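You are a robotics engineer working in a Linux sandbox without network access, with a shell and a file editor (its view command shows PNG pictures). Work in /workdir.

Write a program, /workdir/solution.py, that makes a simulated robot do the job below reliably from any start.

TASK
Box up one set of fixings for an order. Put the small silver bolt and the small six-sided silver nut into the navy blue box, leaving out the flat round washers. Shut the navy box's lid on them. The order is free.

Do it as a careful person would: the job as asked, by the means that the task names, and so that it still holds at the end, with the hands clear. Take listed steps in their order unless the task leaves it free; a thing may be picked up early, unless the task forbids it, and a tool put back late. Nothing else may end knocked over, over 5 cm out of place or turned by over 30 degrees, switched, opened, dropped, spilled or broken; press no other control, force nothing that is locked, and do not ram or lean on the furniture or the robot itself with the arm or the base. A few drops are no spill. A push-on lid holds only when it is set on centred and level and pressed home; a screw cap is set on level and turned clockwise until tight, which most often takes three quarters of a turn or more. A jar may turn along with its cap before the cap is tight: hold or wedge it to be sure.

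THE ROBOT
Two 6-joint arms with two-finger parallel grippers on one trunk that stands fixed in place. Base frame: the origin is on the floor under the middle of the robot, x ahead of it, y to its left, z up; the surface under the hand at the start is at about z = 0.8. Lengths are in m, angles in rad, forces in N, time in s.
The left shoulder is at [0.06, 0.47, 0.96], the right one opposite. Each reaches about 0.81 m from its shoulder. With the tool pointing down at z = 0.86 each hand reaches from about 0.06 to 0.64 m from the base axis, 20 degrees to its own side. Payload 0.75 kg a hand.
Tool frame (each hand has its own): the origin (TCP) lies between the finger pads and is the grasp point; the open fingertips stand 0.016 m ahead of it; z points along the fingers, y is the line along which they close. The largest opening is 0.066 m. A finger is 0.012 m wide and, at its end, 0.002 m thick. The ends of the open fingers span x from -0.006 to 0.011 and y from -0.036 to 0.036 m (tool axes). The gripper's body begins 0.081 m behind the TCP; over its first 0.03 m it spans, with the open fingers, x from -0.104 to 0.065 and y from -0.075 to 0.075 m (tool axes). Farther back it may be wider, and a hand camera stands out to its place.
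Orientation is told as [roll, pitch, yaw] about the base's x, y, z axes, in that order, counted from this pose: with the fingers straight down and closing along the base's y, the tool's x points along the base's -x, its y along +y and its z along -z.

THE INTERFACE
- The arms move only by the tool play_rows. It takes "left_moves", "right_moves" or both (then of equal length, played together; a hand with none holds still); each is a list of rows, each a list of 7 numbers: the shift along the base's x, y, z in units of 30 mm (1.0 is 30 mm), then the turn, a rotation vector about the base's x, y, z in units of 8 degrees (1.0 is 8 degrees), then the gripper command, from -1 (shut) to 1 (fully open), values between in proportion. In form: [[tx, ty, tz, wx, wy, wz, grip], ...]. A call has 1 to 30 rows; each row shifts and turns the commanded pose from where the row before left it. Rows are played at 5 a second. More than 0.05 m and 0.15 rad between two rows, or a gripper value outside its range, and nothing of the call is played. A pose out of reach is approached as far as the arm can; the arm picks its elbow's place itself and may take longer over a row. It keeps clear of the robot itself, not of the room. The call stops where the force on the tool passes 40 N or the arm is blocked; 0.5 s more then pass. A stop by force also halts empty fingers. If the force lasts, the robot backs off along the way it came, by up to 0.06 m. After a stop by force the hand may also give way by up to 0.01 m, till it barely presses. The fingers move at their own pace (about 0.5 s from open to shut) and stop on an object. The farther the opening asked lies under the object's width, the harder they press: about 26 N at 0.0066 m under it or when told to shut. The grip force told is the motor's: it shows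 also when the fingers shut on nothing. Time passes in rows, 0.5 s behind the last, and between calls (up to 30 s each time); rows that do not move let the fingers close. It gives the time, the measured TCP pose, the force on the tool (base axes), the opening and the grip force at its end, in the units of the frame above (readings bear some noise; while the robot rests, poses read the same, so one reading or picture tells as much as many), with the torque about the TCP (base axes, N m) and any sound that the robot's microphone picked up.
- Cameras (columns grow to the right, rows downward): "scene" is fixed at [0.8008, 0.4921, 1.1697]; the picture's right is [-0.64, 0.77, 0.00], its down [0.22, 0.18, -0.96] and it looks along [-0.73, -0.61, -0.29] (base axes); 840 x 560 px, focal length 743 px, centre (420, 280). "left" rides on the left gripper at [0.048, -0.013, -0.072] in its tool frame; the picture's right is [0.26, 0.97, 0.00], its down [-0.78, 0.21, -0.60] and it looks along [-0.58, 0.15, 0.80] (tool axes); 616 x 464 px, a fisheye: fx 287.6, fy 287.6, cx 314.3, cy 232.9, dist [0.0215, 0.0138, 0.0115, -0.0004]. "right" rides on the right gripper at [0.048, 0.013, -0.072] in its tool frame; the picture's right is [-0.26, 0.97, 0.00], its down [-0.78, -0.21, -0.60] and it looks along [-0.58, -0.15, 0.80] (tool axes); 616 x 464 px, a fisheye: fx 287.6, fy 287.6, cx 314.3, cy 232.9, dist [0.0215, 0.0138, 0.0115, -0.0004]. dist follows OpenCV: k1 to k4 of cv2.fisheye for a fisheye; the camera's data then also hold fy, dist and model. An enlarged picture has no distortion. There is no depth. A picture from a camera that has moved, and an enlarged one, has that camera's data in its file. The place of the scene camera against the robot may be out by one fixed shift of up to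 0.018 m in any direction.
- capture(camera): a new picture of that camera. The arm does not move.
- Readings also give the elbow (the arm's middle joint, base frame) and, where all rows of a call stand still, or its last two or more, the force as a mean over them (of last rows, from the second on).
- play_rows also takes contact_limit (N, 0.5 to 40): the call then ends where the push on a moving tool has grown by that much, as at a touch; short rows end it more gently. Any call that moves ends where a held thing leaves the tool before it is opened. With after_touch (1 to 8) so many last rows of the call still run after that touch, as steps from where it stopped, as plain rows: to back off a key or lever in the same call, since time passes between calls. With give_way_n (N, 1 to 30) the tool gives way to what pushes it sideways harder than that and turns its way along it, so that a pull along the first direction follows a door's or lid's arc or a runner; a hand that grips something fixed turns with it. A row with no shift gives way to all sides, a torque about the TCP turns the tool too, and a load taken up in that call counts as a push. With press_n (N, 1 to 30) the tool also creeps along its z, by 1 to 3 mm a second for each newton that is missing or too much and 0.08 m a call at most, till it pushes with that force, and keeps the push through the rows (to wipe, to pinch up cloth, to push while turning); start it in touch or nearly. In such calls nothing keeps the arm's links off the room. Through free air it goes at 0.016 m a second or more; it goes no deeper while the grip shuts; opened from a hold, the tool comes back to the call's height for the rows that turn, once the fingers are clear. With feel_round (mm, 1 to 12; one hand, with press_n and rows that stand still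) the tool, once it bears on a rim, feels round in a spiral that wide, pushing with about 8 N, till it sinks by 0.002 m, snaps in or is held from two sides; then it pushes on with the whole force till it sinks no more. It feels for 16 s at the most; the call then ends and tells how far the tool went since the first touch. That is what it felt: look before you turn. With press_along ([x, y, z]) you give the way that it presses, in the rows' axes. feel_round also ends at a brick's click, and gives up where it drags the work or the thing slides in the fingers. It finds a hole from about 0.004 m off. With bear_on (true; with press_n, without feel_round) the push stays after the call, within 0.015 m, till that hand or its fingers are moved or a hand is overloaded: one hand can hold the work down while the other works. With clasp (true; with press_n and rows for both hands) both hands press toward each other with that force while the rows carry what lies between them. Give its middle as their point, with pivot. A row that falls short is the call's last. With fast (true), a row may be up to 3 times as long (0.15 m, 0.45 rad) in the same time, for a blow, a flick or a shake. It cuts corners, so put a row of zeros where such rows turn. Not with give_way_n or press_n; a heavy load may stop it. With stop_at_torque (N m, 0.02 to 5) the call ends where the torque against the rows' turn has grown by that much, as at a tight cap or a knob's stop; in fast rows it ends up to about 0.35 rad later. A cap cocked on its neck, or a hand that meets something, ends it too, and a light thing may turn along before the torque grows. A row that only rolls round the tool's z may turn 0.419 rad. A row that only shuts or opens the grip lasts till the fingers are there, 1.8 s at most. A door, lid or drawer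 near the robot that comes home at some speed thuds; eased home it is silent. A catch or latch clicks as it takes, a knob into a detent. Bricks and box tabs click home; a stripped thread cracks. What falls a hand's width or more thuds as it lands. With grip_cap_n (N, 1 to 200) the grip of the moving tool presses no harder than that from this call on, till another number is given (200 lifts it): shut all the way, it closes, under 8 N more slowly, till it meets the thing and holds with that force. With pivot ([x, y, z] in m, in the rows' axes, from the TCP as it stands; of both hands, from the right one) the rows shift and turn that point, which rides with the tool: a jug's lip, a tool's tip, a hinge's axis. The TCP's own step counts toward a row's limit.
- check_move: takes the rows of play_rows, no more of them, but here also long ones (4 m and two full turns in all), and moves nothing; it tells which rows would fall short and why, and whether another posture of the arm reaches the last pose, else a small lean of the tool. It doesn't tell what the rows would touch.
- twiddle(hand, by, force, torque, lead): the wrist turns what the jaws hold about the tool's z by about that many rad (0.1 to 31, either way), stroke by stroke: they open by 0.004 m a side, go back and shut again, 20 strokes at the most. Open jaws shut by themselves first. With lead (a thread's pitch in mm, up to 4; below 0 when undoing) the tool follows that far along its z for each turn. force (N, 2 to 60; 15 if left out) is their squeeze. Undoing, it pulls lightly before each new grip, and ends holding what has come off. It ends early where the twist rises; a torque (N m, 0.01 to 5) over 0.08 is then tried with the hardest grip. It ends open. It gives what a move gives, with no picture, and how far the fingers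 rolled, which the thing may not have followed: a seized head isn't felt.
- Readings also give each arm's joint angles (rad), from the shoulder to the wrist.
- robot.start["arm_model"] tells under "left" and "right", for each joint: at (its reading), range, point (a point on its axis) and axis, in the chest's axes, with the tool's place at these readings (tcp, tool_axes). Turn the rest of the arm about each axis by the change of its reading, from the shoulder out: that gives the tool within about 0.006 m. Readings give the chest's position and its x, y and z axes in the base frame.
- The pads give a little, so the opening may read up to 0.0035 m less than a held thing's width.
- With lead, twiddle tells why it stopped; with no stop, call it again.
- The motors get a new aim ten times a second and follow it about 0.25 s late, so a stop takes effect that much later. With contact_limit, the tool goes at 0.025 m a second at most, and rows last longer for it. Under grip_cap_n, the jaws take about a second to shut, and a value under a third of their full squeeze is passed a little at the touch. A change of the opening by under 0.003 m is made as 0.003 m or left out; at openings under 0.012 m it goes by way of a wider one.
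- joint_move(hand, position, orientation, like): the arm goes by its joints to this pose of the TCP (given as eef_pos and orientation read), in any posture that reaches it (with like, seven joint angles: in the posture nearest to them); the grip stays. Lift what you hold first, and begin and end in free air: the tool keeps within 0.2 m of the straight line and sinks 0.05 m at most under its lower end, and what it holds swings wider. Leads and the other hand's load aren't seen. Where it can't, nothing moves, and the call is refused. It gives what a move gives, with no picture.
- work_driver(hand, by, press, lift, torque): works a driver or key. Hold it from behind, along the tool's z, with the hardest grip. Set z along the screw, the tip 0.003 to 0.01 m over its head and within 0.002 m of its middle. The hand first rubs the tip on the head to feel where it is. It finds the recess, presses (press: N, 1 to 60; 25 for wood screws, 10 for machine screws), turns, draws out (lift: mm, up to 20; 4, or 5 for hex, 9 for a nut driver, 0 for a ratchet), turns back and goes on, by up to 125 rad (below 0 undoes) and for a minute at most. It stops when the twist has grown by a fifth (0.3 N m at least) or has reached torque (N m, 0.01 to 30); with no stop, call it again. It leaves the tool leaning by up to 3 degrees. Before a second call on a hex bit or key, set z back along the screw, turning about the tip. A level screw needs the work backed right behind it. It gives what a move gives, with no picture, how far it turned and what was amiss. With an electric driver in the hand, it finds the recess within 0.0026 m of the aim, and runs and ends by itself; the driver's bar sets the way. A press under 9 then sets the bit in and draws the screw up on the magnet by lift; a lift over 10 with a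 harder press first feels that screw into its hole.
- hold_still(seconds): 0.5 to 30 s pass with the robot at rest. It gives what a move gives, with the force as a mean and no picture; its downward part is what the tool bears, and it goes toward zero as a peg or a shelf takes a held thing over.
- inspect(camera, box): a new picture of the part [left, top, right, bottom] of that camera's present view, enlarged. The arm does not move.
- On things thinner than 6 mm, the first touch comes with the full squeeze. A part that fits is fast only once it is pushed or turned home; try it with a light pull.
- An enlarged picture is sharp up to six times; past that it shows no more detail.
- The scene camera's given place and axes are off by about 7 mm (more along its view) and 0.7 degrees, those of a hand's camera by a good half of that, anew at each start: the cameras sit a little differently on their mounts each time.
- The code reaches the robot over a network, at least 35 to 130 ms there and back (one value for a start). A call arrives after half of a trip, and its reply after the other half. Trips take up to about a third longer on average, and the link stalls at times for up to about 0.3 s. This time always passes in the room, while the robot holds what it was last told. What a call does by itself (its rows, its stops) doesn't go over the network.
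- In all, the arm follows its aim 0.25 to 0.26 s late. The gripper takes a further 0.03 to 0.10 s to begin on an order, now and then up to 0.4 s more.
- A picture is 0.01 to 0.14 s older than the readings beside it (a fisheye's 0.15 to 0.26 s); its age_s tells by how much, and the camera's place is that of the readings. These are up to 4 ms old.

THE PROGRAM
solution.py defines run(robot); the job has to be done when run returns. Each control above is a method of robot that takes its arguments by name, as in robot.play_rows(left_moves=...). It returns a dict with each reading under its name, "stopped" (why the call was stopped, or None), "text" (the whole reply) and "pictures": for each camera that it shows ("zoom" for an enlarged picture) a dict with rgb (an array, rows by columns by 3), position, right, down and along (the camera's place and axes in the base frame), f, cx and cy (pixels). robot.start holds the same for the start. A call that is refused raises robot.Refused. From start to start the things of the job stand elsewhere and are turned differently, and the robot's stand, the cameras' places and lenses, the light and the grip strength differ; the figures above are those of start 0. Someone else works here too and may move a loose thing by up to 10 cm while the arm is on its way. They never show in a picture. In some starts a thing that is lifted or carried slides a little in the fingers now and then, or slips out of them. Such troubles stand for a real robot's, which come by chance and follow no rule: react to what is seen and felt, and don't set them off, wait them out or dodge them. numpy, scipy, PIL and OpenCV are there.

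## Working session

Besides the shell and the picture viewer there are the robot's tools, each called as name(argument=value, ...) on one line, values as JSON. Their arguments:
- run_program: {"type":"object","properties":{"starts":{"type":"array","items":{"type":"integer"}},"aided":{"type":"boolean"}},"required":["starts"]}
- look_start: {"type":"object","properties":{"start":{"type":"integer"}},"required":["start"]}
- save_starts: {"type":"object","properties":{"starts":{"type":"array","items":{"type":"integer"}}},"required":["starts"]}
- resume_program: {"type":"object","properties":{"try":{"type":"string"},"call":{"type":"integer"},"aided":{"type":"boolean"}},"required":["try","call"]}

Start 0 reads:
t: 0.0
left_eef_pos: [0.3095, 0.1735, 1.1013]
left_orientation: [0.011, 0.007, 0.0]
left_wrist_force: [0.4, -0.6, 0.0]
left_wrist_torque: [-0.04, -0.02, -0.01]
left_opening: 0.0659
left_gripper_force: 0.0
left_joint angles: [0.871, 0.117, 0.0, 1.286, -0.002, 1.752, 0.871]
left_elbow: [0.1209, 0.3981, 1.2511]
right_eef_pos: [0.3242, -0.1408, 1.0321]
right_orientation: [-0.009, 0.01, 0.001]
right_wrist_force: [0.7, 0.5, 0.6]
right_wrist_torque: [-0.05, 0.11, 0.03]
right_opening: 0.0659
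right_gripper_force: 0.1
right_joint angles: [0.894, 0.223, 0.0, 1.372, 0.003, 1.559, 0.89]
right_elbow: [0.1381, -0.3729, 1.2391]
chest position: [-0.0001, -0.0001, 0.96]
chest axes: [[1.0, 0.0, 0.0], [0.0, 1.0, 0.0], [0.0, 0.0, 1.0]]
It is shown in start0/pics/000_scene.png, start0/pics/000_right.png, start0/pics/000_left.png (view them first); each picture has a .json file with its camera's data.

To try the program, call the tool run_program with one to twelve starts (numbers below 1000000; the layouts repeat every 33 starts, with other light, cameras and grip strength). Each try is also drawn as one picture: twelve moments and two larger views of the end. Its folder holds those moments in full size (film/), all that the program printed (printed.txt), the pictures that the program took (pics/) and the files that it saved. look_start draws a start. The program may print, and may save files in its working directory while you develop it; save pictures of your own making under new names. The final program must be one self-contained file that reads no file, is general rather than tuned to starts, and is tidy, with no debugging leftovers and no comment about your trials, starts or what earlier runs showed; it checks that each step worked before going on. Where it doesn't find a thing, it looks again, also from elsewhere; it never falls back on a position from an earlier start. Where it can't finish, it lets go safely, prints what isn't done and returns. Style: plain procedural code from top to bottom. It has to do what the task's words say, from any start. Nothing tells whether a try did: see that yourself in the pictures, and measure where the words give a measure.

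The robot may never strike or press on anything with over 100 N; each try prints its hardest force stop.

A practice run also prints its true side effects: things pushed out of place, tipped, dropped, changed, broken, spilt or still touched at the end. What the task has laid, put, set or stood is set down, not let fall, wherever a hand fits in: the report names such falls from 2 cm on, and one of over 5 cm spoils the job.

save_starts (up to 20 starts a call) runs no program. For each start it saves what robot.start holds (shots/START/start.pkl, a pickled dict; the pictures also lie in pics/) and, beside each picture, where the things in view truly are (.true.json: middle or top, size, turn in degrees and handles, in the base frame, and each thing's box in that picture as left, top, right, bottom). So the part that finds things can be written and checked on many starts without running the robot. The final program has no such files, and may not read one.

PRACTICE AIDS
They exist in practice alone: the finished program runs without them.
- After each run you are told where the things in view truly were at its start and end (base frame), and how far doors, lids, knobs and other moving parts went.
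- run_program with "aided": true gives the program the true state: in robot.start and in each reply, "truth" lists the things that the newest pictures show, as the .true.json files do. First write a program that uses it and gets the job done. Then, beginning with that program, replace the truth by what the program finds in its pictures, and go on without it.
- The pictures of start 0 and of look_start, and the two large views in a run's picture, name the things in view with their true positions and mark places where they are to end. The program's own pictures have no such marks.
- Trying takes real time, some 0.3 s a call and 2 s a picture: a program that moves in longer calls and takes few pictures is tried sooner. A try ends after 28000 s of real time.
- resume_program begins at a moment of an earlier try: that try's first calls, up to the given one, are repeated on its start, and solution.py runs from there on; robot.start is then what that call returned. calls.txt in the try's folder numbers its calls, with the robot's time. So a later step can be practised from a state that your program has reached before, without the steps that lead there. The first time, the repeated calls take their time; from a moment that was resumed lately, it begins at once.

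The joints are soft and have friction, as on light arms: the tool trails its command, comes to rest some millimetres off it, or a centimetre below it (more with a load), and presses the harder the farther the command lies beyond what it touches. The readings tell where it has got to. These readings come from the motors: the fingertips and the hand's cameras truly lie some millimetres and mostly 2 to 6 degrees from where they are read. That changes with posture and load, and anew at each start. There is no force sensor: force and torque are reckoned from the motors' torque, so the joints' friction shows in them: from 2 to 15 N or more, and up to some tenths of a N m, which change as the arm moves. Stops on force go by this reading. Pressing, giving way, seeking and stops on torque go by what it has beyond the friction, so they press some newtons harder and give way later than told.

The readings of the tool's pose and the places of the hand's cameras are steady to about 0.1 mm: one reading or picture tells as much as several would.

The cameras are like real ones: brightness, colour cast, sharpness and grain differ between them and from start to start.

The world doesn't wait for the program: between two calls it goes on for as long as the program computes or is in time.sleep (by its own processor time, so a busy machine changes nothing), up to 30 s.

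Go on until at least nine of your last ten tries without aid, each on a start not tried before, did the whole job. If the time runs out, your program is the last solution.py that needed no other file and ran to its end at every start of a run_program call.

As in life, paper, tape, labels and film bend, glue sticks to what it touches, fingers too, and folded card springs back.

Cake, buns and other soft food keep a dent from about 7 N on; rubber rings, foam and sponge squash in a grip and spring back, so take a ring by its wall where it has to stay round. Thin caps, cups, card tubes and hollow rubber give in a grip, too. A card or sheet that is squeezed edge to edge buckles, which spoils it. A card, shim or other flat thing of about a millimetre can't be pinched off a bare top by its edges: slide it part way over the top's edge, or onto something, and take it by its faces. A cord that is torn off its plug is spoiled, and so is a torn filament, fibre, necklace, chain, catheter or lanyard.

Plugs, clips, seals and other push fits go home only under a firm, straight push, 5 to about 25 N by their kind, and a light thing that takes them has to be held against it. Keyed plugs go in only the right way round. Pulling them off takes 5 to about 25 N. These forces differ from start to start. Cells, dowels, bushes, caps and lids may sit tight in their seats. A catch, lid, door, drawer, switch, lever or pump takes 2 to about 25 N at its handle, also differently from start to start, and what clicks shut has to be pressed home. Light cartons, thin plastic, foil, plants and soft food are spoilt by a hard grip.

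```bash
cd /workdir; ls -laR . | head -50; cat start0/pics/*.json; nproc; python3 -c "import cv2, scipy, numpy; print(cv2.__version__, scipy.__version__, numpy.__version__)"; pip list 2>/dev/null | head -80
```

```text
.:
total 16
drwxr-xr-x  4 agent agent 4096 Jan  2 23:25 .
drwxr-xr-x 22 root  root  4096 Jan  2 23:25 ..
drwxr-xr-x  2 agent agent 4096 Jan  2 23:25 pics
drwxr-xr-x  3 agent agent 4096 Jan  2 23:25 start0

./pics:
total 8
drwxr-xr-x 2 agent agent 4096 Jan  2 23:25 .
drwxr-xr-x 4 agent agent 4096 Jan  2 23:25 ..

./start0:
total 12
drwxr-xr-x 3 agent agent 4096 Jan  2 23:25 .
drwxr-xr-x 4 agent agent 4096 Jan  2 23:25 ..
drwxr-xr-x 2 agent agent 4096 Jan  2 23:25 pics

./start0/pics:
total 1428
drwxr-xr-x 2 agent agent   4096 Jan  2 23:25 .
drwxr-xr-x 3 agent agent   4096 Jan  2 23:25 ..
-rw-r--r-- 1 agent agent    272 Jan  1  1970 000_left.json
-rw-r--r-- 1 agent agent 391386 Jan  1  1970 000_left.png
-rw-r--r-- 1 agent agent    277 Jan  1  1970 000_right.json
-rw-r--r-- 1 agent agent 420362 Jan  1  1970 000_right.png
-rw-r--r-- 1 agent agent    196 Jan  1  1970 000_scene.json
-rw-r--r-- 1 agent agent 624535 Jan  1  1970 000_scene.png
{"position": [0.2624, 0.1597, 1.1732], "right": [-0.2565, 0.9665, 0.0126], "down": [0.7785, 0.1988, 0.5953], "along": [0.5729, 0.1626, -0.8034], "f": 287.6, "cx": 314.3, "cy": 232.9, "fy": 287.6, "dist": [0.0215, 0.0138, 0.0115, -0.0004], "model": "fisheye", "age_s": 0.2}{"position": [0.2771, -0.1273, 1.1044], "right": [0.2538, 0.9673, -0.0093], "down": [0.7804, -0.1991, 0.5927], "along": [0.5714, -0.1577, -0.8053], "f": 287.6, "cx": 314.3, "cy": 232.9, "fy": 287.6, "dist": [0.0215, 0.0138, 0.0115, -0.0004], "model": "fisheye", "age_s": 0.212}{"position": [0.8008, 0.4921, 1.1697], "right": [-0.641, 0.7675, 0.0], "down": [0.2212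, 0.1847, -0.9576], "along": [-0.735, -0.6138, -0.2882], "f": 743.4, "cx": 420.0, "cy": 280.0, "age_s": 0.128}2
4.12.0 1.16.1 2.3.5
```

View /workdir/start0/pics/000_scene.png

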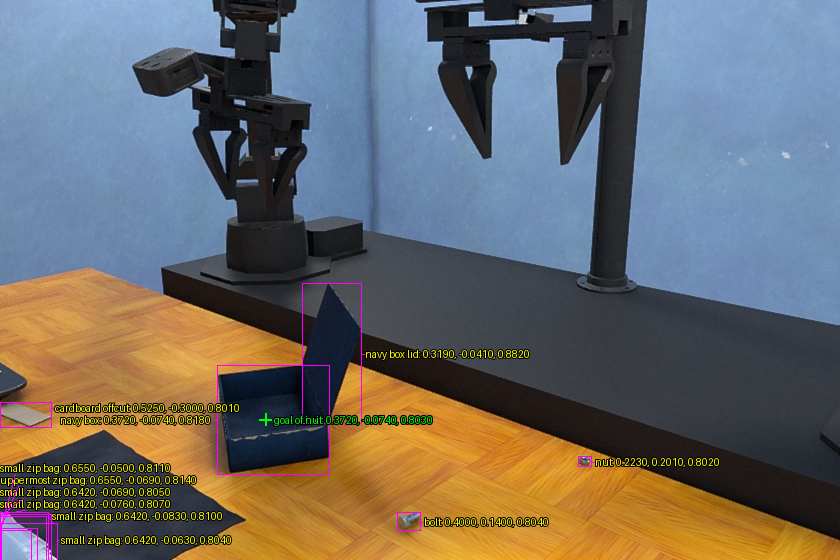

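View /workdir/start0/pics/000_right.png

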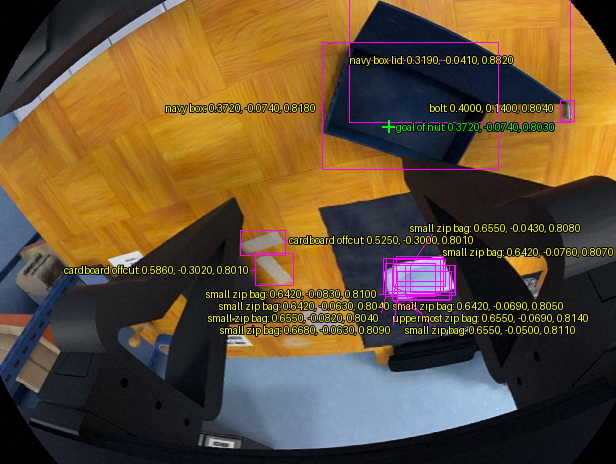

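View /workdir/start0/pics/000_left.png

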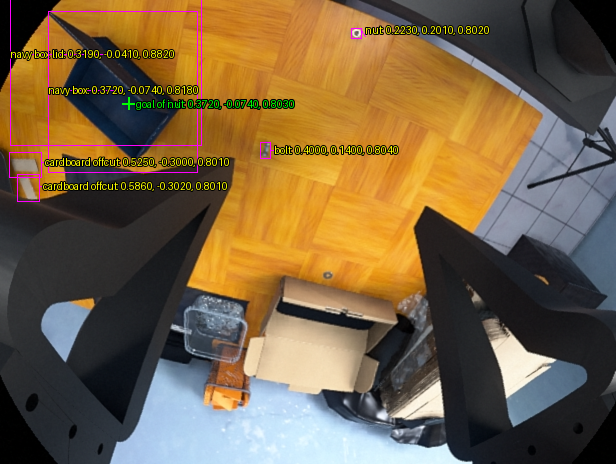

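save_starts(starts=[0,1,2,3,4,5,6,7,8,9,10,11,12,13,14,15,16,17,18,19])

```text
shots/0: start.pkl, pics/000_scene.true.json, pics/000_right.true.json, pics/000_left.true.json
shots/1: start.pkl, pics/000_scene.true.json, pics/000_right.true.json, pics/000_left.true.json
shots/2: start.pkl, pics/000_scene.true.json, pics/000_right.true.json, pics/000_left.true.json
shots/3: start.pkl, pics/000_scene.true.json, pics/000_right.true.json, pics/000_left.true.json
shots/4: start.pkl, pics/000_scene.true.json, pics/000_right.true.json, pics/000_left.true.json
shots/5: start.pkl, pics/000_scene.true.json, pics/000_right.true.json, pics/000_left.true.json
shots/6: start.pkl, pics/000_scene.true.json, pics/000_right.true.json, pics/000_left.true.json
shots/7: start.pkl, pics/000_scene.true.json, pics/000_right.true.json, pics/000_left.true.json
shots/8: start.pkl, pics/000_scene.true.json, pics/000_right.true.json, pics/000_left.true.json
shots/9: start.pkl, pics/000_scene.true.json, pics/000_right.true.json, pics/000_left.true.json
shots/10: start.pkl, pics/000_scene.true.json, pics/000_right.true.json, pics/000_left.true.json
shots/11: start.pkl, pics/000_scene.true.json, pics/000_right.true.json, pics/000_left.true.json
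shots/12: start.pkl, pics/000_scene.true.json, pics/000_right.true.json, pics/000_left.true.json
shots/13: start.pkl, pics/000_scene.true.json, pics/000_right.true.json, pics/000_left.true.json
shots/14: start.pkl, pics/000_scene.true.json, pics/000_right.true.json, pics/000_left.true.json
shots/15: start.pkl, pics/000_scene.true.json, pics/000_right.true.json, pics/000_left.true.json
shots/16: start.pkl, pics/000_scene.true.json, pics/000_right.true.json, pics/000_left.true.json
shots/17: start.pkl, pics/000_scene.true.json, pics/000_right.true.json, pics/000_left.true.json
shots/18: start.pkl, pics/000_scene.true.json, pics/000_right.true.json, pics/000_left.true.json
shots/19: start.pkl, pics/000_scene.true.json, pics/000_right.true.json, pics/000_left.true.json
```

```bash
cd /workdir; ls -R shots/0; cat shots/0/pics/000_scene.true.json; echo; cat shots/0/pics/000_left.true.json; echo; python3 -c "
import pickle
d=pickle.load(open('shots/0/start.pkl','rb'))
for k,v in d.items():
    if k=='pictures':
        for c,p in v.items(): print(c,{a:(b if a!='rgb' else b.shape) for a,b in p.items()})
    else: print(k,repr(v))
"
```

```text
shots/0:
pics
start.pkl

shots/0/pics:
000_left.json
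000_left.png
000_left.true.json
000_right.json
000_right.png
000_right.true.json
000_scene.json
000_scene.png
000_scene.true.json
{"time_s": 0.0, "things": [{"name": "bolt", "centre": [0.4, 0.14, 0.804], "size": [0.012, 0.01, 0.02], "yaw": -90.0, "tilt": 97, "foot_top_z": [0.798, 0.81], "box": [397, 512, 420, 530]}, {"name": "navy box", "top": [0.372, -0.074, 0.803], "size": [0.14, 0.082], "yaw": 59.0}, {"name": "nut", "centre": [0.223, 0.201, 0.802], "size": [0.012, 0.01, 0.005], "yaw": 18.0, "tilt": 0, "foot_top_z": [0.8, 0.805], "box": [578, 456, 591, 466]}, {"name": "navy box lid", "centre": [0.319, -0.041, 0.882], "handles": [[0.305, -0.033, 0.926]], "moves": "turns", "axis": [-0.52, -0.85, 0.0], "pivot": [0.333, -0.05, 0.837], "now": 110.0, "shut_open": [0.0, 150.0], "box": [302, 283, 361, 423]}, {"name": "navy box", "centre": [0.372, -0.074, 0.818], "size": [0.15, 0.092, 0.036], "yaw": 59.0, "tilt": 0, "foot_top_z": [0.8, 0.836], "box": [217, 365, 329, 474]}, {"name": "cardboard offcut", "centre": [0.525, -0.3, 0.801], "size": [0.07, 0.024, 0.003], "yaw": -80.0, "tilt": 0, "foot_top_z": [0.8, 0.803], "box": [0, 402, 51, 427]}, {"name": "cardboard offcut", "centre": [0.586, -0.302, 0.801], "size": [0.07, 0.028, 0.003], "yaw": 15.0, "tilt": 0, "foot_top_z": [0.8, 0.803]}, {"name": "small zip bag", "centre": [0.642, -0.083, 0.81], "corners": [[0.676, -0.126, 0.811], [0.667, -0.036, 0.81], [0.608, -0.042, 0.809], [0.617, -0.132, 0.81]], "top_z": 0.812, "own_corners": [[0.617, -0.132, 0.81], [0.676, -0.126, 0.811], [0.667, -0.036, 0.81], [0.608, -0.042, 0.809]], "lies_open": 1.0, "box": [0, 512, 48, 560]}, {"name": "small zip bag", "centre": [0.642, -0.076, 0.807], "corners": [[0.675, -0.12, 0.808], [0.669, -0.031, 0.808], [0.609, -0.035, 0.807], [0.615, -0.124, 0.807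]], "top_z": 0.808, "own_corners": [[0.615, -0.124, 0.807], [0.675, -0.12, 0.808], [0.669, -0.031, 0.808], [0.609, -0.035, 0.807]], "lies_open": 1.0, "box": [0, 514, 51, 560]}, {"name": "small zip bag", "centre": [0.642, -0.069, 0.805], "corners": [[0.675, -0.028, 0.805], [0.615, -0.024, 0.805], [0.609, -0.114, 0.805], [0.669, -0.118, 0.806]], "top_z": 0.806, "own_corners": [[0.609, -0.114, 0.805], [0.669, -0.118, 0.806], [0.675, -0.028, 0.805], [0.615, -0.024, 0.805]], "lies_open": 1.0, "box": [0, 516, 46, 560]}, {"name": "small zip bag", "centre": [0.642, -0.063, 0.804], "corners": [[0.676, -0.107, 0.803], [0.668, -0.017, 0.804], [0.609, -0.022, 0.804], [0.616, -0.112, 0.803]], "top_z": 0.804, "own_corners": [[0.616, -0.112, 0.803], [0.676, -0.107, 0.803], [0.668, -0.017, 0.804], [0.609, -0.022, 0.804]], "lies_open": 1.0, "box": [1, 523, 57, 560]}, {"name": "uppermost zip bag", "centre": [0.655, -0.069, 0.814], "corners": [[0.689, -0.113, 0.816], [0.681, -0.023, 0.812], [0.621, -0.029, 0.812], [0.629, -0.118, 0.816]], "top_z": 0.817, "own_corners": [[0.629, -0.118, 0.816], [0.689, -0.113, 0.816], [0.681, -0.023, 0.812], [0.621, -0.029, 0.812]], "lies_open": 1.0, "box": [0, 528, 37, 560]}, {"name": "small zip bag", "centre": [0.655, -0.082, 0.804], "corners": [[0.69, -0.125, 0.804], [0.68, -0.036, 0.804], [0.62, -0.043, 0.804], [0.63, -0.132, 0.803]], "top_z": 0.805, "own_corners": [[0.63, -0.132, 0.803], [0.69, -0.125, 0.804], [0.68, -0.036, 0.804], [0.62, -0.043, 0.804]], "lies_open": 1.0}, {"name": "small zip bag", "centre": [0.655, -0.05, 0.811], "corners": [[0.686, -0.095, 0.813], [0.684, -0.005, 0.809], [0.624, -0.007, 0.809], [0.626, -0.097, 0.812]], "top_z": 0.813, "own_corners": [[0.626, -0.097, 0.812], [0.686, -0.095, 0.813], [0.684, -0.005, 0.809], [0.624, -0.007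, 0.809]], "lies_open": 1.0, "box": [0, 530, 31, 560]}, {"name": "small zip bag", "centre": [0.655, -0.043, 0.808], "corners": [[0.687, -0.001, 0.807], [0.627, 0.002, 0.807], [0.623, -0.088, 0.808], [0.683, -0.091, 0.808]], "top_z": 0.809, "own_corners": [[0.623, -0.088, 0.808], [0.683, -0.091, 0.808], [0.687, -0.001, 0.807], [0.627, 0.002, 0.807]], "lies_open": 1.0}, {"name": "small zip bag", "centre": [0.668, -0.063, 0.809], "corners": [[0.699, -0.108, 0.809], [0.697, -0.018, 0.809], [0.637, -0.02, 0.809], [0.64, -0.11, 0.809]], "top_z": 0.81, "own_corners": [[0.64, -0.11, 0.809], [0.699, -0.108, 0.809], [0.697, -0.018, 0.809], [0.637, -0.02, 0.809]], "lies_open": 1.0}]}
{"time_s": 0.0, "things": [{"name": "bolt", "centre": [0.4, 0.14, 0.804], "size": [0.012, 0.01, 0.02], "yaw": -90.0, "tilt": 97, "foot_top_z": [0.798, 0.81], "box": [260, 142, 270, 158]}, {"name": "navy box", "top": [0.372, -0.074, 0.803], "size": [0.14, 0.082], "yaw": 59.0}, {"name": "nut", "centre": [0.223, 0.201, 0.802], "size": [0.012, 0.01, 0.005], "yaw": 18.0, "tilt": 0, "foot_top_z": [0.8, 0.805], "box": [351, 28, 361, 38]}, {"name": "navy box lid", "centre": [0.319, -0.041, 0.882], "handles": [[0.305, -0.033, 0.926]], "moves": "turns", "axis": [-0.52, -0.85, 0.0], "pivot": [0.333, -0.05, 0.837], "now": 110.0, "shut_open": [0.0, 150.0], "box": [10, -38, 201, 145]}, {"name": "navy box", "centre": [0.372, -0.074, 0.818], "size": [0.15, 0.092, 0.036], "yaw": 59.0, "tilt": 0, "foot_top_z": [0.8, 0.836], "box": [48, 11, 197, 172]}, {"name": "cardboard offcut", "centre": [0.525, -0.3, 0.801], "size": [0.07, 0.024, 0.003], "yaw": -80.0, "tilt": 0, "foot_top_z": [0.8, 0.803], "box": [9, 152, 41, 177]}, {"name": "cardboard offcut", "centre": [0.586, -0.302, 0.801], "size": [0.07, 0.028, 0.003], "yaw": 15.0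, "tilt": 0, "foot_top_z": [0.8, 0.803], "box": [17, 174, 39, 201]}, {"name": "small zip bag", "centre": [0.642, -0.083, 0.81], "corners": [[0.676, -0.126, 0.811], [0.667, -0.036, 0.81], [0.608, -0.042, 0.809], [0.617, -0.132, 0.81]], "top_z": 0.812, "own_corners": [[0.617, -0.132, 0.81], [0.676, -0.126, 0.811], [0.667, -0.036, 0.81], [0.608, -0.042, 0.809]], "lies_open": 1.0}, {"name": "small zip bag", "centre": [0.642, -0.076, 0.807], "corners": [[0.675, -0.12, 0.808], [0.669, -0.031, 0.808], [0.609, -0.035, 0.807], [0.615, -0.124, 0.807]], "top_z": 0.808, "own_corners": [[0.615, -0.124, 0.807], [0.675, -0.12, 0.808], [0.669, -0.031, 0.808], [0.609, -0.035, 0.807]], "lies_open": 1.0}, {"name": "small zip bag", "centre": [0.642, -0.069, 0.805], "corners": [[0.675, -0.028, 0.805], [0.615, -0.024, 0.805], [0.609, -0.114, 0.805], [0.669, -0.118, 0.806]], "top_z": 0.806, "own_corners": [[0.609, -0.114, 0.805], [0.669, -0.118, 0.806], [0.675, -0.028, 0.805], [0.615, -0.024, 0.805]], "lies_open": 1.0}, {"name": "small zip bag", "centre": [0.642, -0.063, 0.804], "corners": [[0.676, -0.107, 0.803], [0.668, -0.017, 0.804], [0.609, -0.022, 0.804], [0.616, -0.112, 0.803]], "top_z": 0.804, "own_corners": [[0.616, -0.112, 0.803], [0.676, -0.107, 0.803], [0.668, -0.017, 0.804], [0.609, -0.022, 0.804]], "lies_open": 1.0}, {"name": "uppermost zip bag", "centre": [0.655, -0.069, 0.814], "corners": [[0.689, -0.113, 0.816], [0.681, -0.023, 0.812], [0.621, -0.029, 0.812], [0.629, -0.118, 0.816]], "top_z": 0.817, "own_corners": [[0.629, -0.118, 0.816], [0.689, -0.113, 0.816], [0.681, -0.023, 0.812], [0.621, -0.029, 0.812]], "lies_open": 1.0}, {"name": "small zip bag", "centre": [0.655, -0.082, 0.804], "corners": [[0.69, -0.125, 0.804], [0.68, -0.036, 0.804], [0.62, -0.043, 0.804], [0.63, -0.132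, 0.803]], "top_z": 0.805, "own_corners": [[0.63, -0.132, 0.803], [0.69, -0.125, 0.804], [0.68, -0.036, 0.804], [0.62, -0.043, 0.804]], "lies_open": 1.0}, {"name": "small zip bag", "centre": [0.655, -0.05, 0.811], "corners": [[0.686, -0.095, 0.813], [0.684, -0.005, 0.809], [0.624, -0.007, 0.809], [0.626, -0.097, 0.812]], "top_z": 0.813, "own_corners": [[0.626, -0.097, 0.812], [0.686, -0.095, 0.813], [0.684, -0.005, 0.809], [0.624, -0.007, 0.809]], "lies_open": 1.0}, {"name": "small zip bag", "centre": [0.655, -0.043, 0.808], "corners": [[0.687, -0.001, 0.807], [0.627, 0.002, 0.807], [0.623, -0.088, 0.808], [0.683, -0.091, 0.808]], "top_z": 0.809, "own_corners": [[0.623, -0.088, 0.808], [0.683, -0.091, 0.808], [0.687, -0.001, 0.807], [0.627, 0.002, 0.807]], "lies_open": 1.0}, {"name": "small zip bag", "centre": [0.668, -0.063, 0.809], "corners": [[0.699, -0.108, 0.809], [0.697, -0.018, 0.809], [0.637, -0.02, 0.809], [0.64, -0.11, 0.809]], "top_z": 0.81, "own_corners": [[0.64, -0.11, 0.809], [0.699, -0.108, 0.809], [0.697, -0.018, 0.809], [0.637, -0.02, 0.809]], "lies_open": 1.0}]}
stopped None
text 't: 0.0\nleft_eef_pos: [0.3095, 0.1735, 1.1013]\nleft_orientation: [0.011, 0.007, 0.0]\nleft_wrist_force: [0.4, -0.6, 0.0]\nleft_wrist_torque: [-0.04, -0.02, -0.01]\nleft_opening: 0.0659\nleft_gripper_force: 0.0\nleft_joint angles: [0.871, 0.117, 0.0, 1.286, -0.002, 1.752, 0.871]\nleft_elbow: [0.1209, 0.3981, 1.2511]\nright_eef_pos: [0.3242, -0.1408, 1.0321]\nright_orientation: [-0.009, 0.01, 0.001]\nright_wrist_force: [0.7, 0.5, 0.6]\nright_wrist_torque: [-0.05, 0.11, 0.03]\nright_opening: 0.0659\nright_gripper_force: 0.1\nright_joint angles: [0.894, 0.223, 0.0, 1.372, 0.003, 1.559, 0.89]\nright_elbow: [0.1381, -0.3729, 1.2391]\nchest position: [-0.0001, -0.0001, 0.96]\nchest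 axes: [[1.0, 0.0, 0.0], [0.0, 1.0, 0.0], [0.0, 0.0, 1.0]]'
t 0.0
left_eef_pos [0.3095, 0.1735, 1.1013]
left_orientation [0.011, 0.007, 0.0]
left_wrist_force [0.4, -0.6, 0.0]
left_wrist_torque [-0.04, -0.02, -0.01]
left_opening 0.0659
left_gripper_force 0.0
left_joint angles [0.871, 0.117, 0.0, 1.286, -0.002, 1.752, 0.871]
left_elbow [0.1209, 0.3981, 1.2511]
right_eef_pos [0.3242, -0.1408, 1.0321]
right_orientation [-0.009, 0.01, 0.001]
right_wrist_force [0.7, 0.5, 0.6]
right_wrist_torque [-0.05, 0.11, 0.03]
right_opening 0.0659
right_gripper_force 0.1
right_joint angles [0.894, 0.223, 0.0, 1.372, 0.003, 1.559, 0.89]
right_elbow [0.1381, -0.3729, 1.2391]
chest position [-0.0001, -0.0001, 0.96]
chest axes [[1.0, 0.0, 0.0], [0.0, 1.0, 0.0], [0.0, 0.0, 1.0]]
scene {'position': array([0.8008, 0.4921, 1.1697]), 'right': array([-0.641 ,  0.7675,  0.    ]), 'down': array([ 0.2212,  0.1847, -0.9576]), 'along': array([-0.735 , -0.6138, -0.2882]), 'f': 743.4, 'cx': 420.0, 'cy': 280.0, 'age_s': 0.128, 'rgb': (560, 840, 3)}
right {'position': array([ 0.2771, -0.1273,  1.1044]), 'right': array([ 0.2538,  0.9673, -0.0093]), 'down': array([ 0.7804, -0.1991,  0.5927]), 'along': array([ 0.5714, -0.1577, -0.8053]), 'f': 287.6, 'cx': 314.3, 'cy': 232.9, 'fy': 287.6, 'dist': array([ 0.0215,  0.0138,  0.0115, -0.0004]), 'model': 'fisheye', 'age_s': 0.212, 'rgb': (464, 616, 3)}
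left {'position': array([0.2624, 0.1597, 1.1732]), 'right': array([-0.2565,  0.9665,  0.0126]), 'down': array([0.7785, 0.1988, 0.5953]), 'along': array([ 0.5729,  0.1626, -0.8034]), 'f': 287.6, 'cx': 314.3, 'cy': 232.9, 'fy': 287.6, 'dist': array([ 0.0215,  0.0138,  0.0115, -0.0004]), 'model': 'fisheye', 'age_s': 0.2, 'rgb': (464, 616, 3)}
arm_model {'left': {'at': [0.87162, 0.11781, 0.0, 1.28578, -0.00105, 1.75179, 0.87092], 'range': [[-3.05433, 3.05433], [-1.81514, 1.22173], [0.0, 0.0], [0.03491, 3.10669], [-3.05433, 3.05433], [-1.8326, 2.19911], [-3.05433, 3.05433]], 'point': [[0.06, 0.47, -0.0481], [0.06, 0.47, 0.0], [0.06, 0.47, 0.0], [0.1207, 0.3978, 0.2909], [0.2476, 0.2468, 0.3242], [0.3111, 0.1713, 0.3409], [0.3103, 0.1725, 0.2362]], 'axis': [[0.0, 0.0, -1.0], [0.7654, 0.6435, 0.0], [0.0, 0.0, 0.0], [0.7654, 0.6435, 0.0], [-0.6345, 0.7547, -0.1666], [0.7653, 0.6437, 0.001], [0.008, -0.011, 0.9999]], 'slides': [False, False, False, False, False, False, False], 'tcp': [0.3096, 0.1735, 0.1412], 'tool_axes': [[-1.0, -0.0003, 0.0072], [-0.0002, 0.9999, 0.011], [-0.0072, 0.011, -0.9999]]}, 'right': {'at': [0.89343, 0.2241, 0.0, 1.37131, 0.00314, 1.55893, 0.89064], 'range': [[-3.05433, 3.05433], [-1.81514, 1.22173], [0.0, 0.0], [0.03491, 3.10669], [-3.05433, 3.05433], [-1.8326, 2.19911], [-3.05433, 3.05433]], 'point': [[0.06, -0.47, -0.048], [0.06, -0.47, 0.0], [0.06, -0.47, 0.0], [0.1382, -0.3728, 0.2793], [0.2635, -0.217, 0.2743], [0.3261, -0.1391, 0.2719], [0.325, -0.1399, 0.1671]], 'axis': [[0.0, 0.0, 1.0], [-0.7793, 0.6267, 0.0], [0.0, 0.0, 0.0], [-0.7793, 0.6267, 0.0], [0.6265, 0.779, -0.0247], [-0.7792, 0.6267, 0.0031], [-0.0104, -0.008, -0.9999]], 'slides': [False, False, False, False, False, False, False], 'tcp': [0.3241, -0.1407, 0.0721], 'tool_axes': [[-1.0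, -0.002, 0.0096], [-0.002, 1.0, -0.008], [-0.0096, -0.008, -0.9999]]}}
```

```bash
cd /workdir; mkdir -p dev; cat > dev/summ.py <<'E'
import json,pickle,sys,glob,os
import numpy as np
for s in sorted(int(x) for x in os.listdir('shots')):
    d=pickle.load(open(f'shots/{s}/start.pkl','rb'))
    T={}
    names=set()
    for c in ['scene','left','right']:
        for t in json.load(open(f'shots/{s}/pics/000_{c}.true.json'))['things']:
            names.add(t['name'])
            if 'centre' in t: T[t['name']]=t
    print('==',s,'L',d['left_eef_pos'],'R',d['right_eef_pos'],'chest',d['chest position'],'cam',d['pictures']['scene']['position'],d['pictures']['scene']['along'],d['pictures']['scene']['f'])
    for n in ['bolt','nut','navy box','navy box lid']:
        t=T.get(n)
        print('  ',n,{k:v for k,v in t.items() if k not in('name','box','moves')} if t else None)
    print('  ',names-{'bolt','nut','navy box','navy box lid'})
E
python3 dev/summ.py
```

```text
== 0 L [0.3095, 0.1735, 1.1013] R [0.3242, -0.1408, 1.0321] chest [-0.0001, -0.0001, 0.96] cam [0.8008 0.4921 1.1697] [-0.735  -0.6138 -0.2882] 743.4
   bolt {'centre': [0.4, 0.14, 0.804], 'size': [0.012, 0.01, 0.02], 'yaw': -90.0, 'tilt': 97, 'foot_top_z': [0.798, 0.81]}
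   nut {'centre': [0.223, 0.201, 0.802], 'size': [0.012, 0.01, 0.005], 'yaw': 18.0, 'tilt': 0, 'foot_top_z': [0.8, 0.805]}
   navy box {'centre': [0.372, -0.074, 0.818], 'size': [0.15, 0.092, 0.036], 'yaw': 59.0, 'tilt': 0, 'foot_top_z': [0.8, 0.836]}
   navy box lid {'centre': [0.319, -0.041, 0.882], 'handles': [[0.305, -0.033, 0.926]], 'axis': [-0.52, -0.85, 0.0], 'pivot': [0.333, -0.05, 0.837], 'now': 110.0, 'shut_open': [0.0, 150.0]}
   {'uppermost zip bag', 'small zip bag', 'cardboard offcut'}
== 1 L [0.2806, 0.0764, 1.0869] R [0.2668, -0.1139, 1.0698] chest [0.0001, -0.0, 0.9599] cam [0.4211 0.3785 1.562 ] [-0.2089 -0.5334 -0.8197] 769.3
   bolt {'centre': [0.4, 0.09, 0.804], 'size': [0.012, 0.01, 0.02], 'yaw': -90.0, 'tilt': 97, 'foot_top_z': [0.798, 0.81]}
   nut {'centre': [0.473, 0.068, 0.802], 'size': [0.012, 0.01, 0.005], 'yaw': -48.0, 'tilt': 0, 'foot_top_z': [0.8, 0.805]}
   navy box {'centre': [0.359, -0.094, 0.818], 'size': [0.15, 0.092, 0.036], 'yaw': 47.0, 'tilt': 0, 'foot_top_z': [0.8, 0.836]}
   navy box lid {'centre': [0.313, -0.052, 0.882], 'handles': [[0.301, -0.041, 0.926]], 'axis': [-0.68, -0.74, 0.0], 'pivot': [0.325, -0.063, 0.837], 'now': 110.0, 'shut_open': [0.0, 150.0]}
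   {'cardboard offcut'}
== 2 L [0.2805, 0.0752, 1.0914] R [0.3456, -0.2966, 1.1098] chest [-0.0001, 0.0001, 0.9601] cam [0.7045 0.466  1.1647] [-0.6204 -0.7235 -0.3027] 690.3
   bolt {'centre': [0.4, 0.09, 0.804], 'size': [0.012, 0.01, 0.02], 'yaw': -90.0, 'tilt': 97, 'foot_top_z': [0.798, 0.81]}
   nut {'centre': [0.293, -0.013, 0.802], 'size': [0.012, 0.01, 0.005], 'yaw': -161.0, 'tilt': 0, 'foot_top_z': [0.8, 0.805]}
   navy box {'centre': [0.375, -0.135, 0.818], 'size': [0.15, 0.092, 0.036], 'yaw': 152.0, 'tilt': 0, 'foot_top_z': [0.8, 0.836]}
   navy box lid {'centre': [0.346, -0.19, 0.882], 'handles': [[0.338, -0.204, 0.926]], 'axis': [0.88, -0.47, 0.0], 'pivot': [0.353, -0.176, 0.837], 'now': 110.0, 'shut_open': [0.0, 150.0]}
   {'parcel scale', 'cardboard offcut', 'parcel scale tare button'}
== 3 L [0.3339, 0.1184, 1.0316] R [0.3254, -0.1388, 1.0315] chest [0.0001, 0.0001, 0.9601] cam [0.6805 0.5775 1.1015] [-0.5419 -0.8204 -0.1823] 761.2
   bolt {'centre': [0.4, 0.09, 0.804], 'size': [0.012, 0.01, 0.02], 'yaw': -90.0, 'tilt': 97, 'foot_top_z': [0.798, 0.81]}
   nut {'centre': [0.296, 0.049, 0.802], 'size': [0.012, 0.01, 0.005], 'yaw': -97.0, 'tilt': 0, 'foot_top_z': [0.8, 0.805]}
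   navy box {'centre': [0.407, -0.061, 0.818], 'size': [0.15, 0.092, 0.036], 'yaw': -110.0, 'tilt': 0, 'foot_top_z': [0.8, 0.836]}
   navy box lid {'centre': [0.466, -0.082, 0.882], 'handles': [[0.481, -0.087, 0.926]], 'axis': [0.33, 0.94, 0.0], 'pivot': [0.45, -0.076, 0.837], 'now': 110.0, 'shut_open': [0.0, 150.0]}
   {'washer', 'uppermost zip bag', 'small zip bag', 'box inner wall', 'box side wall B', 'box front wall', 'cardboard offcut'}
== 4 L [0.333, 0.1206, 1.0317] R [0.296, -0.1949, 1.12] chest [0.0001, 0.0, 0.9601] cam [ 0.2732 -0.762   1.1194] [-0.0144  0.9758 -0.2182] 769.3
   bolt {'centre': [0.45, 0.14, 0.804], 'size': [0.012, 0.01, 0.02], 'yaw': -90.0, 'tilt': 97, 'foot_top_z': [0.798, 0.81]}
   nut {'centre': [0.281, -0.007, 0.802], 'size': [0.012, 0.01, 0.005], 'yaw': 142.0, 'tilt': 0, 'foot_top_z': [0.8, 0.805]}
   navy box {'centre': [0.385, -0.117, 0.818], 'size': [0.15, 0.092, 0.036], 'yaw': 122.0, 'tilt': 0, 'foot_top_z': [0.8, 0.836]}
   navy box lid {'centre': [0.332, -0.15, 0.882], 'handles': [[0.318, -0.158, 0.926]], 'axis': [0.53, -0.85, 0.0], 'pivot': [0.346, -0.141, 0.837], 'now': 110.0, 'shut_open': [0.0, 150.0]}
   {'washer', 'box long tuck flap B', 'box side wall B', 'box front wall', 'cardboard offcut'}
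== 5 L [0.2668, 0.1146, 1.0659] R [0.32, -0.152, 1.0323] chest [-0.0001, 0.0001, 0.9599] cam [0.7719 0.365  1.3462] [-0.6529 -0.5111 -0.5591] 740.2
   bolt {'centre': [0.4, 0.14, 0.804], 'size': [0.012, 0.01, 0.02], 'yaw': -90.0, 'tilt': 97, 'foot_top_z': [0.798, 0.81]}
   nut {'centre': [0.251, 0.08, 0.802], 'size': [0.012, 0.01, 0.005], 'yaw': 152.0, 'tilt': 0, 'foot_top_z': [0.8, 0.805]}
   navy box {'centre': [0.394, -0.08, 0.818], 'size': [0.15, 0.092, 0.036], 'yaw': -82.0, 'tilt': 0, 'foot_top_z': [0.8, 0.836]}
   navy box lid {'centre': [0.456, -0.071, 0.882], 'handles': [[0.472, -0.069, 0.926]], 'axis': [-0.14, 0.99, 0.0], 'pivot': [0.44, -0.073, 0.837], 'now': 110.0, 'shut_open': [0.0, 150.0]}
   {'uppermost zip bag', 'small zip bag', 'cardboard offcut'}
== 6 L [0.321, 0.1504, 1.0634] R [0.2641, -0.1198, 1.071] chest [0.0002, 0.0002, 0.96] cam [0.843  0.2089 1.3479] [-0.7794 -0.2629 -0.5687] 669.0
   bolt {'centre': [0.4, 0.09, 0.804], 'size': [0.012, 0.01, 0.02], 'yaw': -90.0, 'tilt': 97, 'foot_top_z': [0.798, 0.81]}
   nut {'centre': [0.47, 0.061, 0.802], 'size': [0.012, 0.01, 0.005], 'yaw': 170.0, 'tilt': 0, 'foot_top_z': [0.8, 0.805]}
   navy box {'centre': [0.3, -0.01, 0.818], 'size': [0.15, 0.092, 0.036], 'yaw': -18.0, 'tilt': 0, 'foot_top_z': [0.8, 0.836]}
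   navy box lid {'centre': [0.32, 0.049, 0.882], 'handles': [[0.325, 0.065, 0.926]], 'axis': [-0.95, 0.31, 0.0], 'pivot': [0.314, 0.034, 0.837], 'now': 110.0, 'shut_open': [0.0, 150.0]}
   {'washer', 'third blank lid flap A', 'box inner wall', 'box side wall B', 'second blank lid flap A', 'box front wall', 'top blank lid flap A', 'cardboard offcut'}
== 7 L [0.3491, 0.06, 1.0304] R [0.3007, -0.1868, 1.0881] chest [-0.0001, 0.0002, 0.9599] cam [0.4453 0.6252 1.1674] [-0.3304 -0.8976 -0.2919] 725.3
   bolt {'centre': [0.4, 0.09, 0.804], 'size': [0.012, 0.01, 0.02], 'yaw': -90.0, 'tilt': 97, 'foot_top_z': [0.798, 0.81]}
   nut {'centre': [0.305, 0.044, 0.802], 'size': [0.012, 0.01, 0.005], 'yaw': 70.0, 'tilt': 0, 'foot_top_z': [0.8, 0.805]}
   navy box {'centre': [0.29, -0.101, 0.818], 'size': [0.15, 0.092, 0.036], 'yaw': 47.0, 'tilt': 0, 'foot_top_z': [0.8, 0.836]}
   navy box lid {'centre': [0.244, -0.059, 0.882], 'handles': [[0.232, -0.048, 0.926]], 'axis': [-0.68, -0.73, 0.0], 'pivot': [0.256, -0.07, 0.837], 'now': 110.0, 'shut_open': [0.0, 150.0]}
   {'washer', 'small zip bag', 'box long tuck flap B', 'box side wall B', 'box front wall', 'cardboard offcut'}
== 8 L [0.3169, 0.1579, 1.0601] R [0.2612, -0.1272, 1.1049] chest [-0.0001, 0.0, 0.96] cam [ 0.401  -0.1831  1.6515] [-0.2064  0.2544 -0.9448] 769.3
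   bolt {'centre': [0.4, 0.14, 0.804], 'size': [0.012, 0.01, 0.02], 'yaw': -90.0, 'tilt': 97, 'foot_top_z': [0.798, 0.81]}
   nut {'centre': [0.431, 0.003, 0.802], 'size': [0.012, 0.01, 0.005], 'yaw': 24.0, 'tilt': 0, 'foot_top_z': [0.8, 0.805]}
   navy box {'centre': [0.341, -0.024, 0.818], 'size': [0.15, 0.092, 0.036], 'yaw': 104.0, 'tilt': 0, 'foot_top_z': [0.8, 0.836]}
   navy box lid {'centre': [0.28, -0.039, 0.882], 'handles': [[0.265, -0.043, 0.926]], 'axis': [0.24, -0.97, 0.0], 'pivot': [0.296, -0.035, 0.837], 'now': 110.0, 'shut_open': [0.0, 150.0]}
   {'washer', 'box inner wall', 'box long tuck flap B', 'box side wall B', 'box front wall', 'cardboard offcut'}
== 9 L [0.2901, 0.0079, 1.0298] R [0.2839, -0.3079, 1.158] chest [0.0002, 0.0001, 0.96] cam [0.8535 0.0422 1.4272] [-0.7704 -0.1834 -0.6107] 733.8
   bolt {'centre': [0.4, 0.04, 0.804], 'size': [0.012, 0.01, 0.02], 'yaw': -90.0, 'tilt': 97, 'foot_top_z': [0.798, 0.81]}
   nut {'centre': [0.423, -0.042, 0.802], 'size': [0.012, 0.01, 0.005], 'yaw': 41.0, 'tilt': 0, 'foot_top_z': [0.8, 0.805]}
   navy box {'centre': [0.364, -0.216, 0.818], 'size': [0.15, 0.092, 0.036], 'yaw': 128.0, 'tilt': 0, 'foot_top_z': [0.8, 0.836]}
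   navy box lid {'centre': [0.315, -0.255, 0.882], 'handles': [[0.302, -0.265, 0.926]], 'axis': [0.62, -0.78, 0.0], 'pivot': [0.328, -0.245, 0.837], 'now': 110.0, 'shut_open': [0.0, 150.0]}
   {'cardboard offcut', 'washer', 'box front wall', 'box side wall B'}
== 10 L [0.3425, 0.0911, 1.0314] R [0.3183, -0.1546, 1.0582] chest [0.0, 0.0, 0.96] cam [0.6697 0.5459 1.135 ] [-0.6283 -0.7373 -0.2482] 736.1
   bolt {'centre': [0.4, 0.09, 0.804], 'size': [0.012, 0.01, 0.02], 'yaw': -90.0, 'tilt': 97, 'foot_top_z': [0.798, 0.81]}
   nut {'centre': [0.278, 0.143, 0.802], 'size': [0.012, 0.01, 0.005], 'yaw': 96.0, 'tilt': 0, 'foot_top_z': [0.8, 0.805]}
   navy box {'centre': [0.323, -0.087, 0.818], 'size': [0.15, 0.092, 0.036], 'yaw': 158.0, 'tilt': 0, 'foot_top_z': [0.8, 0.836]}
   navy box lid {'centre': [0.3, -0.145, 0.882], 'handles': [[0.294, -0.16, 0.926]], 'axis': [0.93, -0.37, 0.0], 'pivot': [0.306, -0.13, 0.837], 'now': 110.0, 'shut_open': [0.0, 150.0]}
   {'washer', 'small zip bag', 'box inner wall', 'box long tuck flap B', 'box side wall B', 'box front wall', 'cardboard offcut'}
== 11 L [0.3346, 0.117, 1.0318] R [0.3299, -0.129, 1.0321] chest [-0.0001, 0.0, 0.96] cam [-0.2061  0.4335  1.354 ] [ 0.5921 -0.6586 -0.4644] 769.3
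   bolt {'centre': [0.4, 0.09, 0.804], 'size': [0.012, 0.01, 0.02], 'yaw': -90.0, 'tilt': 97, 'foot_top_z': [0.798, 0.81]}
   nut {'centre': [0.345, 0.096, 0.802], 'size': [0.012, 0.01, 0.005], 'yaw': -58.0, 'tilt': 0, 'foot_top_z': [0.8, 0.805]}
   navy box {'centre': [0.302, -0.057, 0.818], 'size': [0.15, 0.092, 0.036], 'yaw': -113.0, 'tilt': 0, 'foot_top_z': [0.8, 0.836]}
   navy box lid {'centre': [0.36, -0.081, 0.882], 'handles': [[0.374, -0.087, 0.926]], 'axis': [0.39, 0.92, 0.0], 'pivot': [0.344, -0.075, 0.837], 'now': 110.0, 'shut_open': [0.0, 150.0]}
   {'uppermost zip bag', 'small zip bag', 'washer', 'cardboard offcut'}
== 12 L [0.2675, 0.1127, 1.0786] R [0.3045, -0.1813, 1.1229] chest [-0.0002, -0.0001, 0.9601] cam [0.6137 0.4202 1.4451] [-0.4576 -0.5686 -0.6835] 714.8
   bolt {'centre': [0.4, 0.14, 0.804], 'size': [0.012, 0.01, 0.02], 'yaw': -90.0, 'tilt': 97, 'foot_top_z': [0.798, 0.81]}
   nut {'centre': [0.414, 0.062, 0.802], 'size': [0.012, 0.01, 0.005], 'yaw': -72.0, 'tilt': 0, 'foot_top_z': [0.8, 0.805]}
   navy box {'centre': [0.374, -0.091, 0.818], 'size': [0.15, 0.092, 0.036], 'yaw': 70.0, 'tilt': 0, 'foot_top_z': [0.8, 0.836]}
   navy box lid {'centre': [0.315, -0.07, 0.882], 'handles': [[0.3, -0.064, 0.926]], 'axis': [-0.34, -0.94, 0.0], 'pivot': [0.331, -0.075, 0.837], 'now': 110.0, 'shut_open': [0.0, 150.0]}
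   {'cardboard offcut'}
== 13 L [0.3663, 0.2014, 1.0321] R [0.333, -0.1205, 1.0321] chest [-0.0, 0.0001, 0.9599] cam [ 0.85   -0.0396  1.3952] [-0.786   0.1215 -0.6062] 694.0
   bolt {'centre': [0.4, 0.09, 0.804], 'size': [0.012, 0.01, 0.02], 'yaw': -90.0, 'tilt': 97, 'foot_top_z': [0.798, 0.81]}
   nut {'centre': [0.338, 0.172, 0.802], 'size': [0.012, 0.01, 0.005], 'yaw': 52.0, 'tilt': 0, 'foot_top_z': [0.8, 0.805]}
   navy box {'centre': [0.382, -0.049, 0.818], 'size': [0.15, 0.092, 0.036], 'yaw': 84.0, 'tilt': 0, 'foot_top_z': [0.8, 0.836]}
   navy box lid {'centre': [0.32, -0.042, 0.882], 'handles': [[0.304, -0.04, 0.926]], 'axis': [-0.11, -0.99, 0.0], 'pivot': [0.336, -0.044, 0.837], 'now': 110.0, 'shut_open': [0.0, 150.0]}
   {'washer', 'third blank lid flap A', 'small zip bag', 'box inner wall', 'box side wall B', 'second blank lid flap A', 'box front wall', 'top blank lid flap A', 'cardboard offcut'}
== 14 L [0.2903, 0.0066, 1.0711] R [0.353, -0.3073, 1.1286] chest [0.0001, -0.0003, 0.96] cam [0.7213 0.3999 1.1107] [-0.6874 -0.6898 -0.2273] 682.8
   bolt {'centre': [0.4, 0.04, 0.804], 'size': [0.012, 0.01, 0.02], 'yaw': -90.0, 'tilt': 97, 'foot_top_z': [0.798, 0.81]}
   nut {'centre': [0.263, -0.03, 0.802], 'size': [0.012, 0.01, 0.005], 'yaw': 79.0, 'tilt': 0, 'foot_top_z': [0.8, 0.805]}
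   navy box {'centre': [0.312, -0.145, 0.818], 'size': [0.15, 0.092, 0.036], 'yaw': -129.0, 'tilt': 0, 'foot_top_z': [0.8, 0.836]}
   navy box lid {'centre': [0.361, -0.184, 0.882], 'handles': [[0.373, -0.194, 0.926]], 'axis': [0.63, 0.78, 0.0], 'pivot': [0.348, -0.174, 0.837], 'now': 110.0, 'shut_open': [0.0, 150.0]}
   {'small zip bag', 'cardboard offcut', 'parcel scale tare button'}
== 15 L [0.2901, -0.0024, 1.0302] R [0.3271, -0.4396, 1.1025] chest [0.0001, 0.0, 0.96] cam [0.6117 0.1127 1.5776] [-0.4564 -0.3115 -0.8334] 700.3
   bolt {'centre': [0.4, 0.04, 0.804], 'size': [0.012, 0.01, 0.02], 'yaw': -90.0, 'tilt': 97, 'foot_top_z': [0.798, 0.81]}
   nut {'centre': [0.445, -0.025, 0.802], 'size': [0.012, 0.01, 0.005], 'yaw': 35.0, 'tilt': 0, 'foot_top_z': [0.8, 0.805]}
   navy box {'centre': [0.315, -0.247, 0.818], 'size': [0.15, 0.092, 0.036], 'yaw': -98.0, 'tilt': 0, 'foot_top_z': [0.8, 0.836]}
   navy box lid {'centre': [0.377, -0.255, 0.882], 'handles': [[0.393, -0.257, 0.926]], 'axis': [0.13, 0.99, 0.0], 'pivot': [0.361, -0.253, 0.837], 'now': 110.0, 'shut_open': [0.0, 150.0]}
   {'washer', 'small zip bag', 'box long tuck flap B', 'box side wall B', 'packing slip', 'parcel scale', 'cardboard offcut', 'parcel scale tare button'}
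== 16 L [0.3284, 0.1324, 1.0321] R [0.4151, -0.2914, 1.032] chest [-0.0, 0.0, 0.9601] cam [0.308  0.6549 1.1942] [-0.0877 -0.9388 -0.3331] 707.9
   bolt {'centre': [0.4, 0.14, 0.804], 'size': [0.012, 0.01, 0.02], 'yaw': -90.0, 'tilt': 97, 'foot_top_z': [0.798, 0.81]}
   nut {'centre': [0.387, 0.056, 0.802], 'size': [0.012, 0.01, 0.005], 'yaw': -160.0, 'tilt': 0, 'foot_top_z': [0.8, 0.805]}
   navy box {'centre': [0.318, -0.114, 0.818], 'size': [0.15, 0.092, 0.036], 'yaw': -79.0, 'tilt': 0, 'foot_top_z': [0.8, 0.836]}
   navy box lid {'centre': [0.379, -0.102, 0.882], 'handles': [[0.395, -0.099, 0.926]], 'axis': [-0.2, 0.98, 0.0], 'pivot': [0.363, -0.105, 0.837], 'now': 110.0, 'shut_open': [0.0, 150.0]}
   {'washer', 'uppermost zip bag', 'small zip bag', 'box long tuck flap B', 'parcel scale', 'cardboard offcut', 'parcel scale tare button'}
== 17 L [0.278, 0.0841, 1.0538] R [0.3266, -0.137, 1.0319] chest [0.0, 0.0001, 0.96] cam [ 0.8512 -0.044   1.3935] [-0.7773  0.0817 -0.6239] 705.4
   bolt {'centre': [0.4, 0.14, 0.804], 'size': [0.012, 0.01, 0.02], 'yaw': -90.0, 'tilt': 97, 'foot_top_z': [0.798, 0.81]}
   nut {'centre': [0.303, 0.059, 0.802], 'size': [0.012, 0.01, 0.005], 'yaw': -1.0, 'tilt': 0, 'foot_top_z': [0.8, 0.805]}
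   navy box {'centre': [0.386, -0.073, 0.818], 'size': [0.15, 0.092, 0.036], 'yaw': 0.0, 'tilt': 0, 'foot_top_z': [0.8, 0.836]}
   navy box lid {'centre': [0.386, -0.011, 0.882], 'handles': [[0.386, 0.006, 0.926]], 'axis': [-1.0, 0.0, 0.0], 'pivot': [0.386, -0.027, 0.837], 'now': 110.0, 'shut_open': [0.0, 150.0]}
   {'uppermost zip bag', 'small zip bag', 'cardboard offcut'}
== 18 L [0.2823, 0.0688, 1.0726] R [0.3017, -0.1859, 1.0938] chest [0.0001, -0.0, 0.9601] cam [-0.2136  0.4954  1.351 ] [ 0.5839 -0.677  -0.448 ] 769.3
   bolt {'centre': [0.4, 0.14, 0.804], 'size': [0.012, 0.01, 0.02], 'yaw': -90.0, 'tilt': 97, 'foot_top_z': [0.798, 0.81]}
   nut {'centre': [0.216, 0.018, 0.802], 'size': [0.012, 0.01, 0.005], 'yaw': 50.0, 'tilt': 0, 'foot_top_z': [0.8, 0.805]}
   navy box {'centre': [0.374, -0.11, 0.818], 'size': [0.15, 0.092, 0.036], 'yaw': -85.0, 'tilt': 0, 'foot_top_z': [0.8, 0.836]}
   navy box lid {'centre': [0.436, -0.105, 0.882], 'handles': [[0.452, -0.103, 0.926]], 'axis': [-0.09, 1.0, 0.0], 'pivot': [0.42, -0.106, 0.837], 'now': 110.0, 'shut_open': [0.0, 150.0]}
   {'cardboard offcut'}
== 19 L [0.2812, 0.0702, 1.0933] R [0.3554, -0.3137, 1.0669] chest [0.0002, 0.0001, 0.9599] cam [0.2735 0.6291 1.152 ] [ 0.019  -0.9635 -0.2669] 746.5
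   bolt {'centre': [0.45, 0.09, 0.804], 'size': [0.012, 0.01, 0.02], 'yaw': -90.0, 'tilt': 97, 'foot_top_z': [0.798, 0.81]}
   nut {'centre': [0.337, -0.038, 0.802], 'size': [0.012, 0.01, 0.005], 'yaw': -29.0, 'tilt': 0, 'foot_top_z': [0.8, 0.805]}
   navy box {'centre': [0.375, -0.143, 0.818], 'size': [0.15, 0.092, 0.036], 'yaw': 149.0, 'tilt': 0, 'foot_top_z': [0.8, 0.836]}
   navy box lid {'centre': [0.343, -0.197, 0.882], 'handles': [[0.335, -0.211, 0.926]], 'axis': [0.86, -0.51, 0.0], 'pivot': [0.352, -0.183, 0.837], 'now': 110.0, 'shut_open': [0.0, 150.0]}
   {'parcel scale', 'cardboard offcut', 'parcel scale tare button'}
```

```bash
cd /workdir; cat > dev/mont.py <<'E'
import sys,cv2,numpy as np
def mont(files,out,cols,scale=1.0,labels=None):
    ims=[]
    for i,f in enumerate(files):
        im=cv2.imread(f) if isinstance(f,str) else f
        im=cv2.resize(im,None,fx=scale,fy=scale,interpolation=cv2.INTER_AREA if scale<1 else cv2.INTER_CUBIC)
        lab=labels[i] if labels else (f[-28:] if isinstance(f,str) else str(i))
        cv2.putText(im,lab,(3,12),0,0.4,(0,255,0),1)
        ims.append(im)
    h=max(i.shape[0] for i in ims);w=max(i.shape[1] for i in ims)
    rows=(len(ims)+cols-1)//cols
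    M=np.zeros((rows*h,cols*w,3),np.uint8)
    for i,im in enumerate(ims):
        M[i//cols*h:i//cols*h+im.shape[0],i%cols*w:i%cols*w+im.shape[1]]=im
    cv2.imwrite(out,M)
if __name__=='__main__':
    mont(sys.argv[4:],sys.argv[1],int(sys.argv[2]),float(sys.argv[3]))
E
python3 dev/mont.py /tmp/a.png 4 0.55 $(for i in $(seq 0 11); do echo shots/$i/pics/000_scene.png; done)
python3 dev/mont.py /tmp/b.png 3 1 $(for i in $(seq 0 8); do echo shots/$i/pics/000_left.png; done)
python3 dev/mont.py /tmp/c.png 3 1 $(for i in $(seq 0 8); do echo shots/$i/pics/000_right.png; done)
```

```text
(no output)
```

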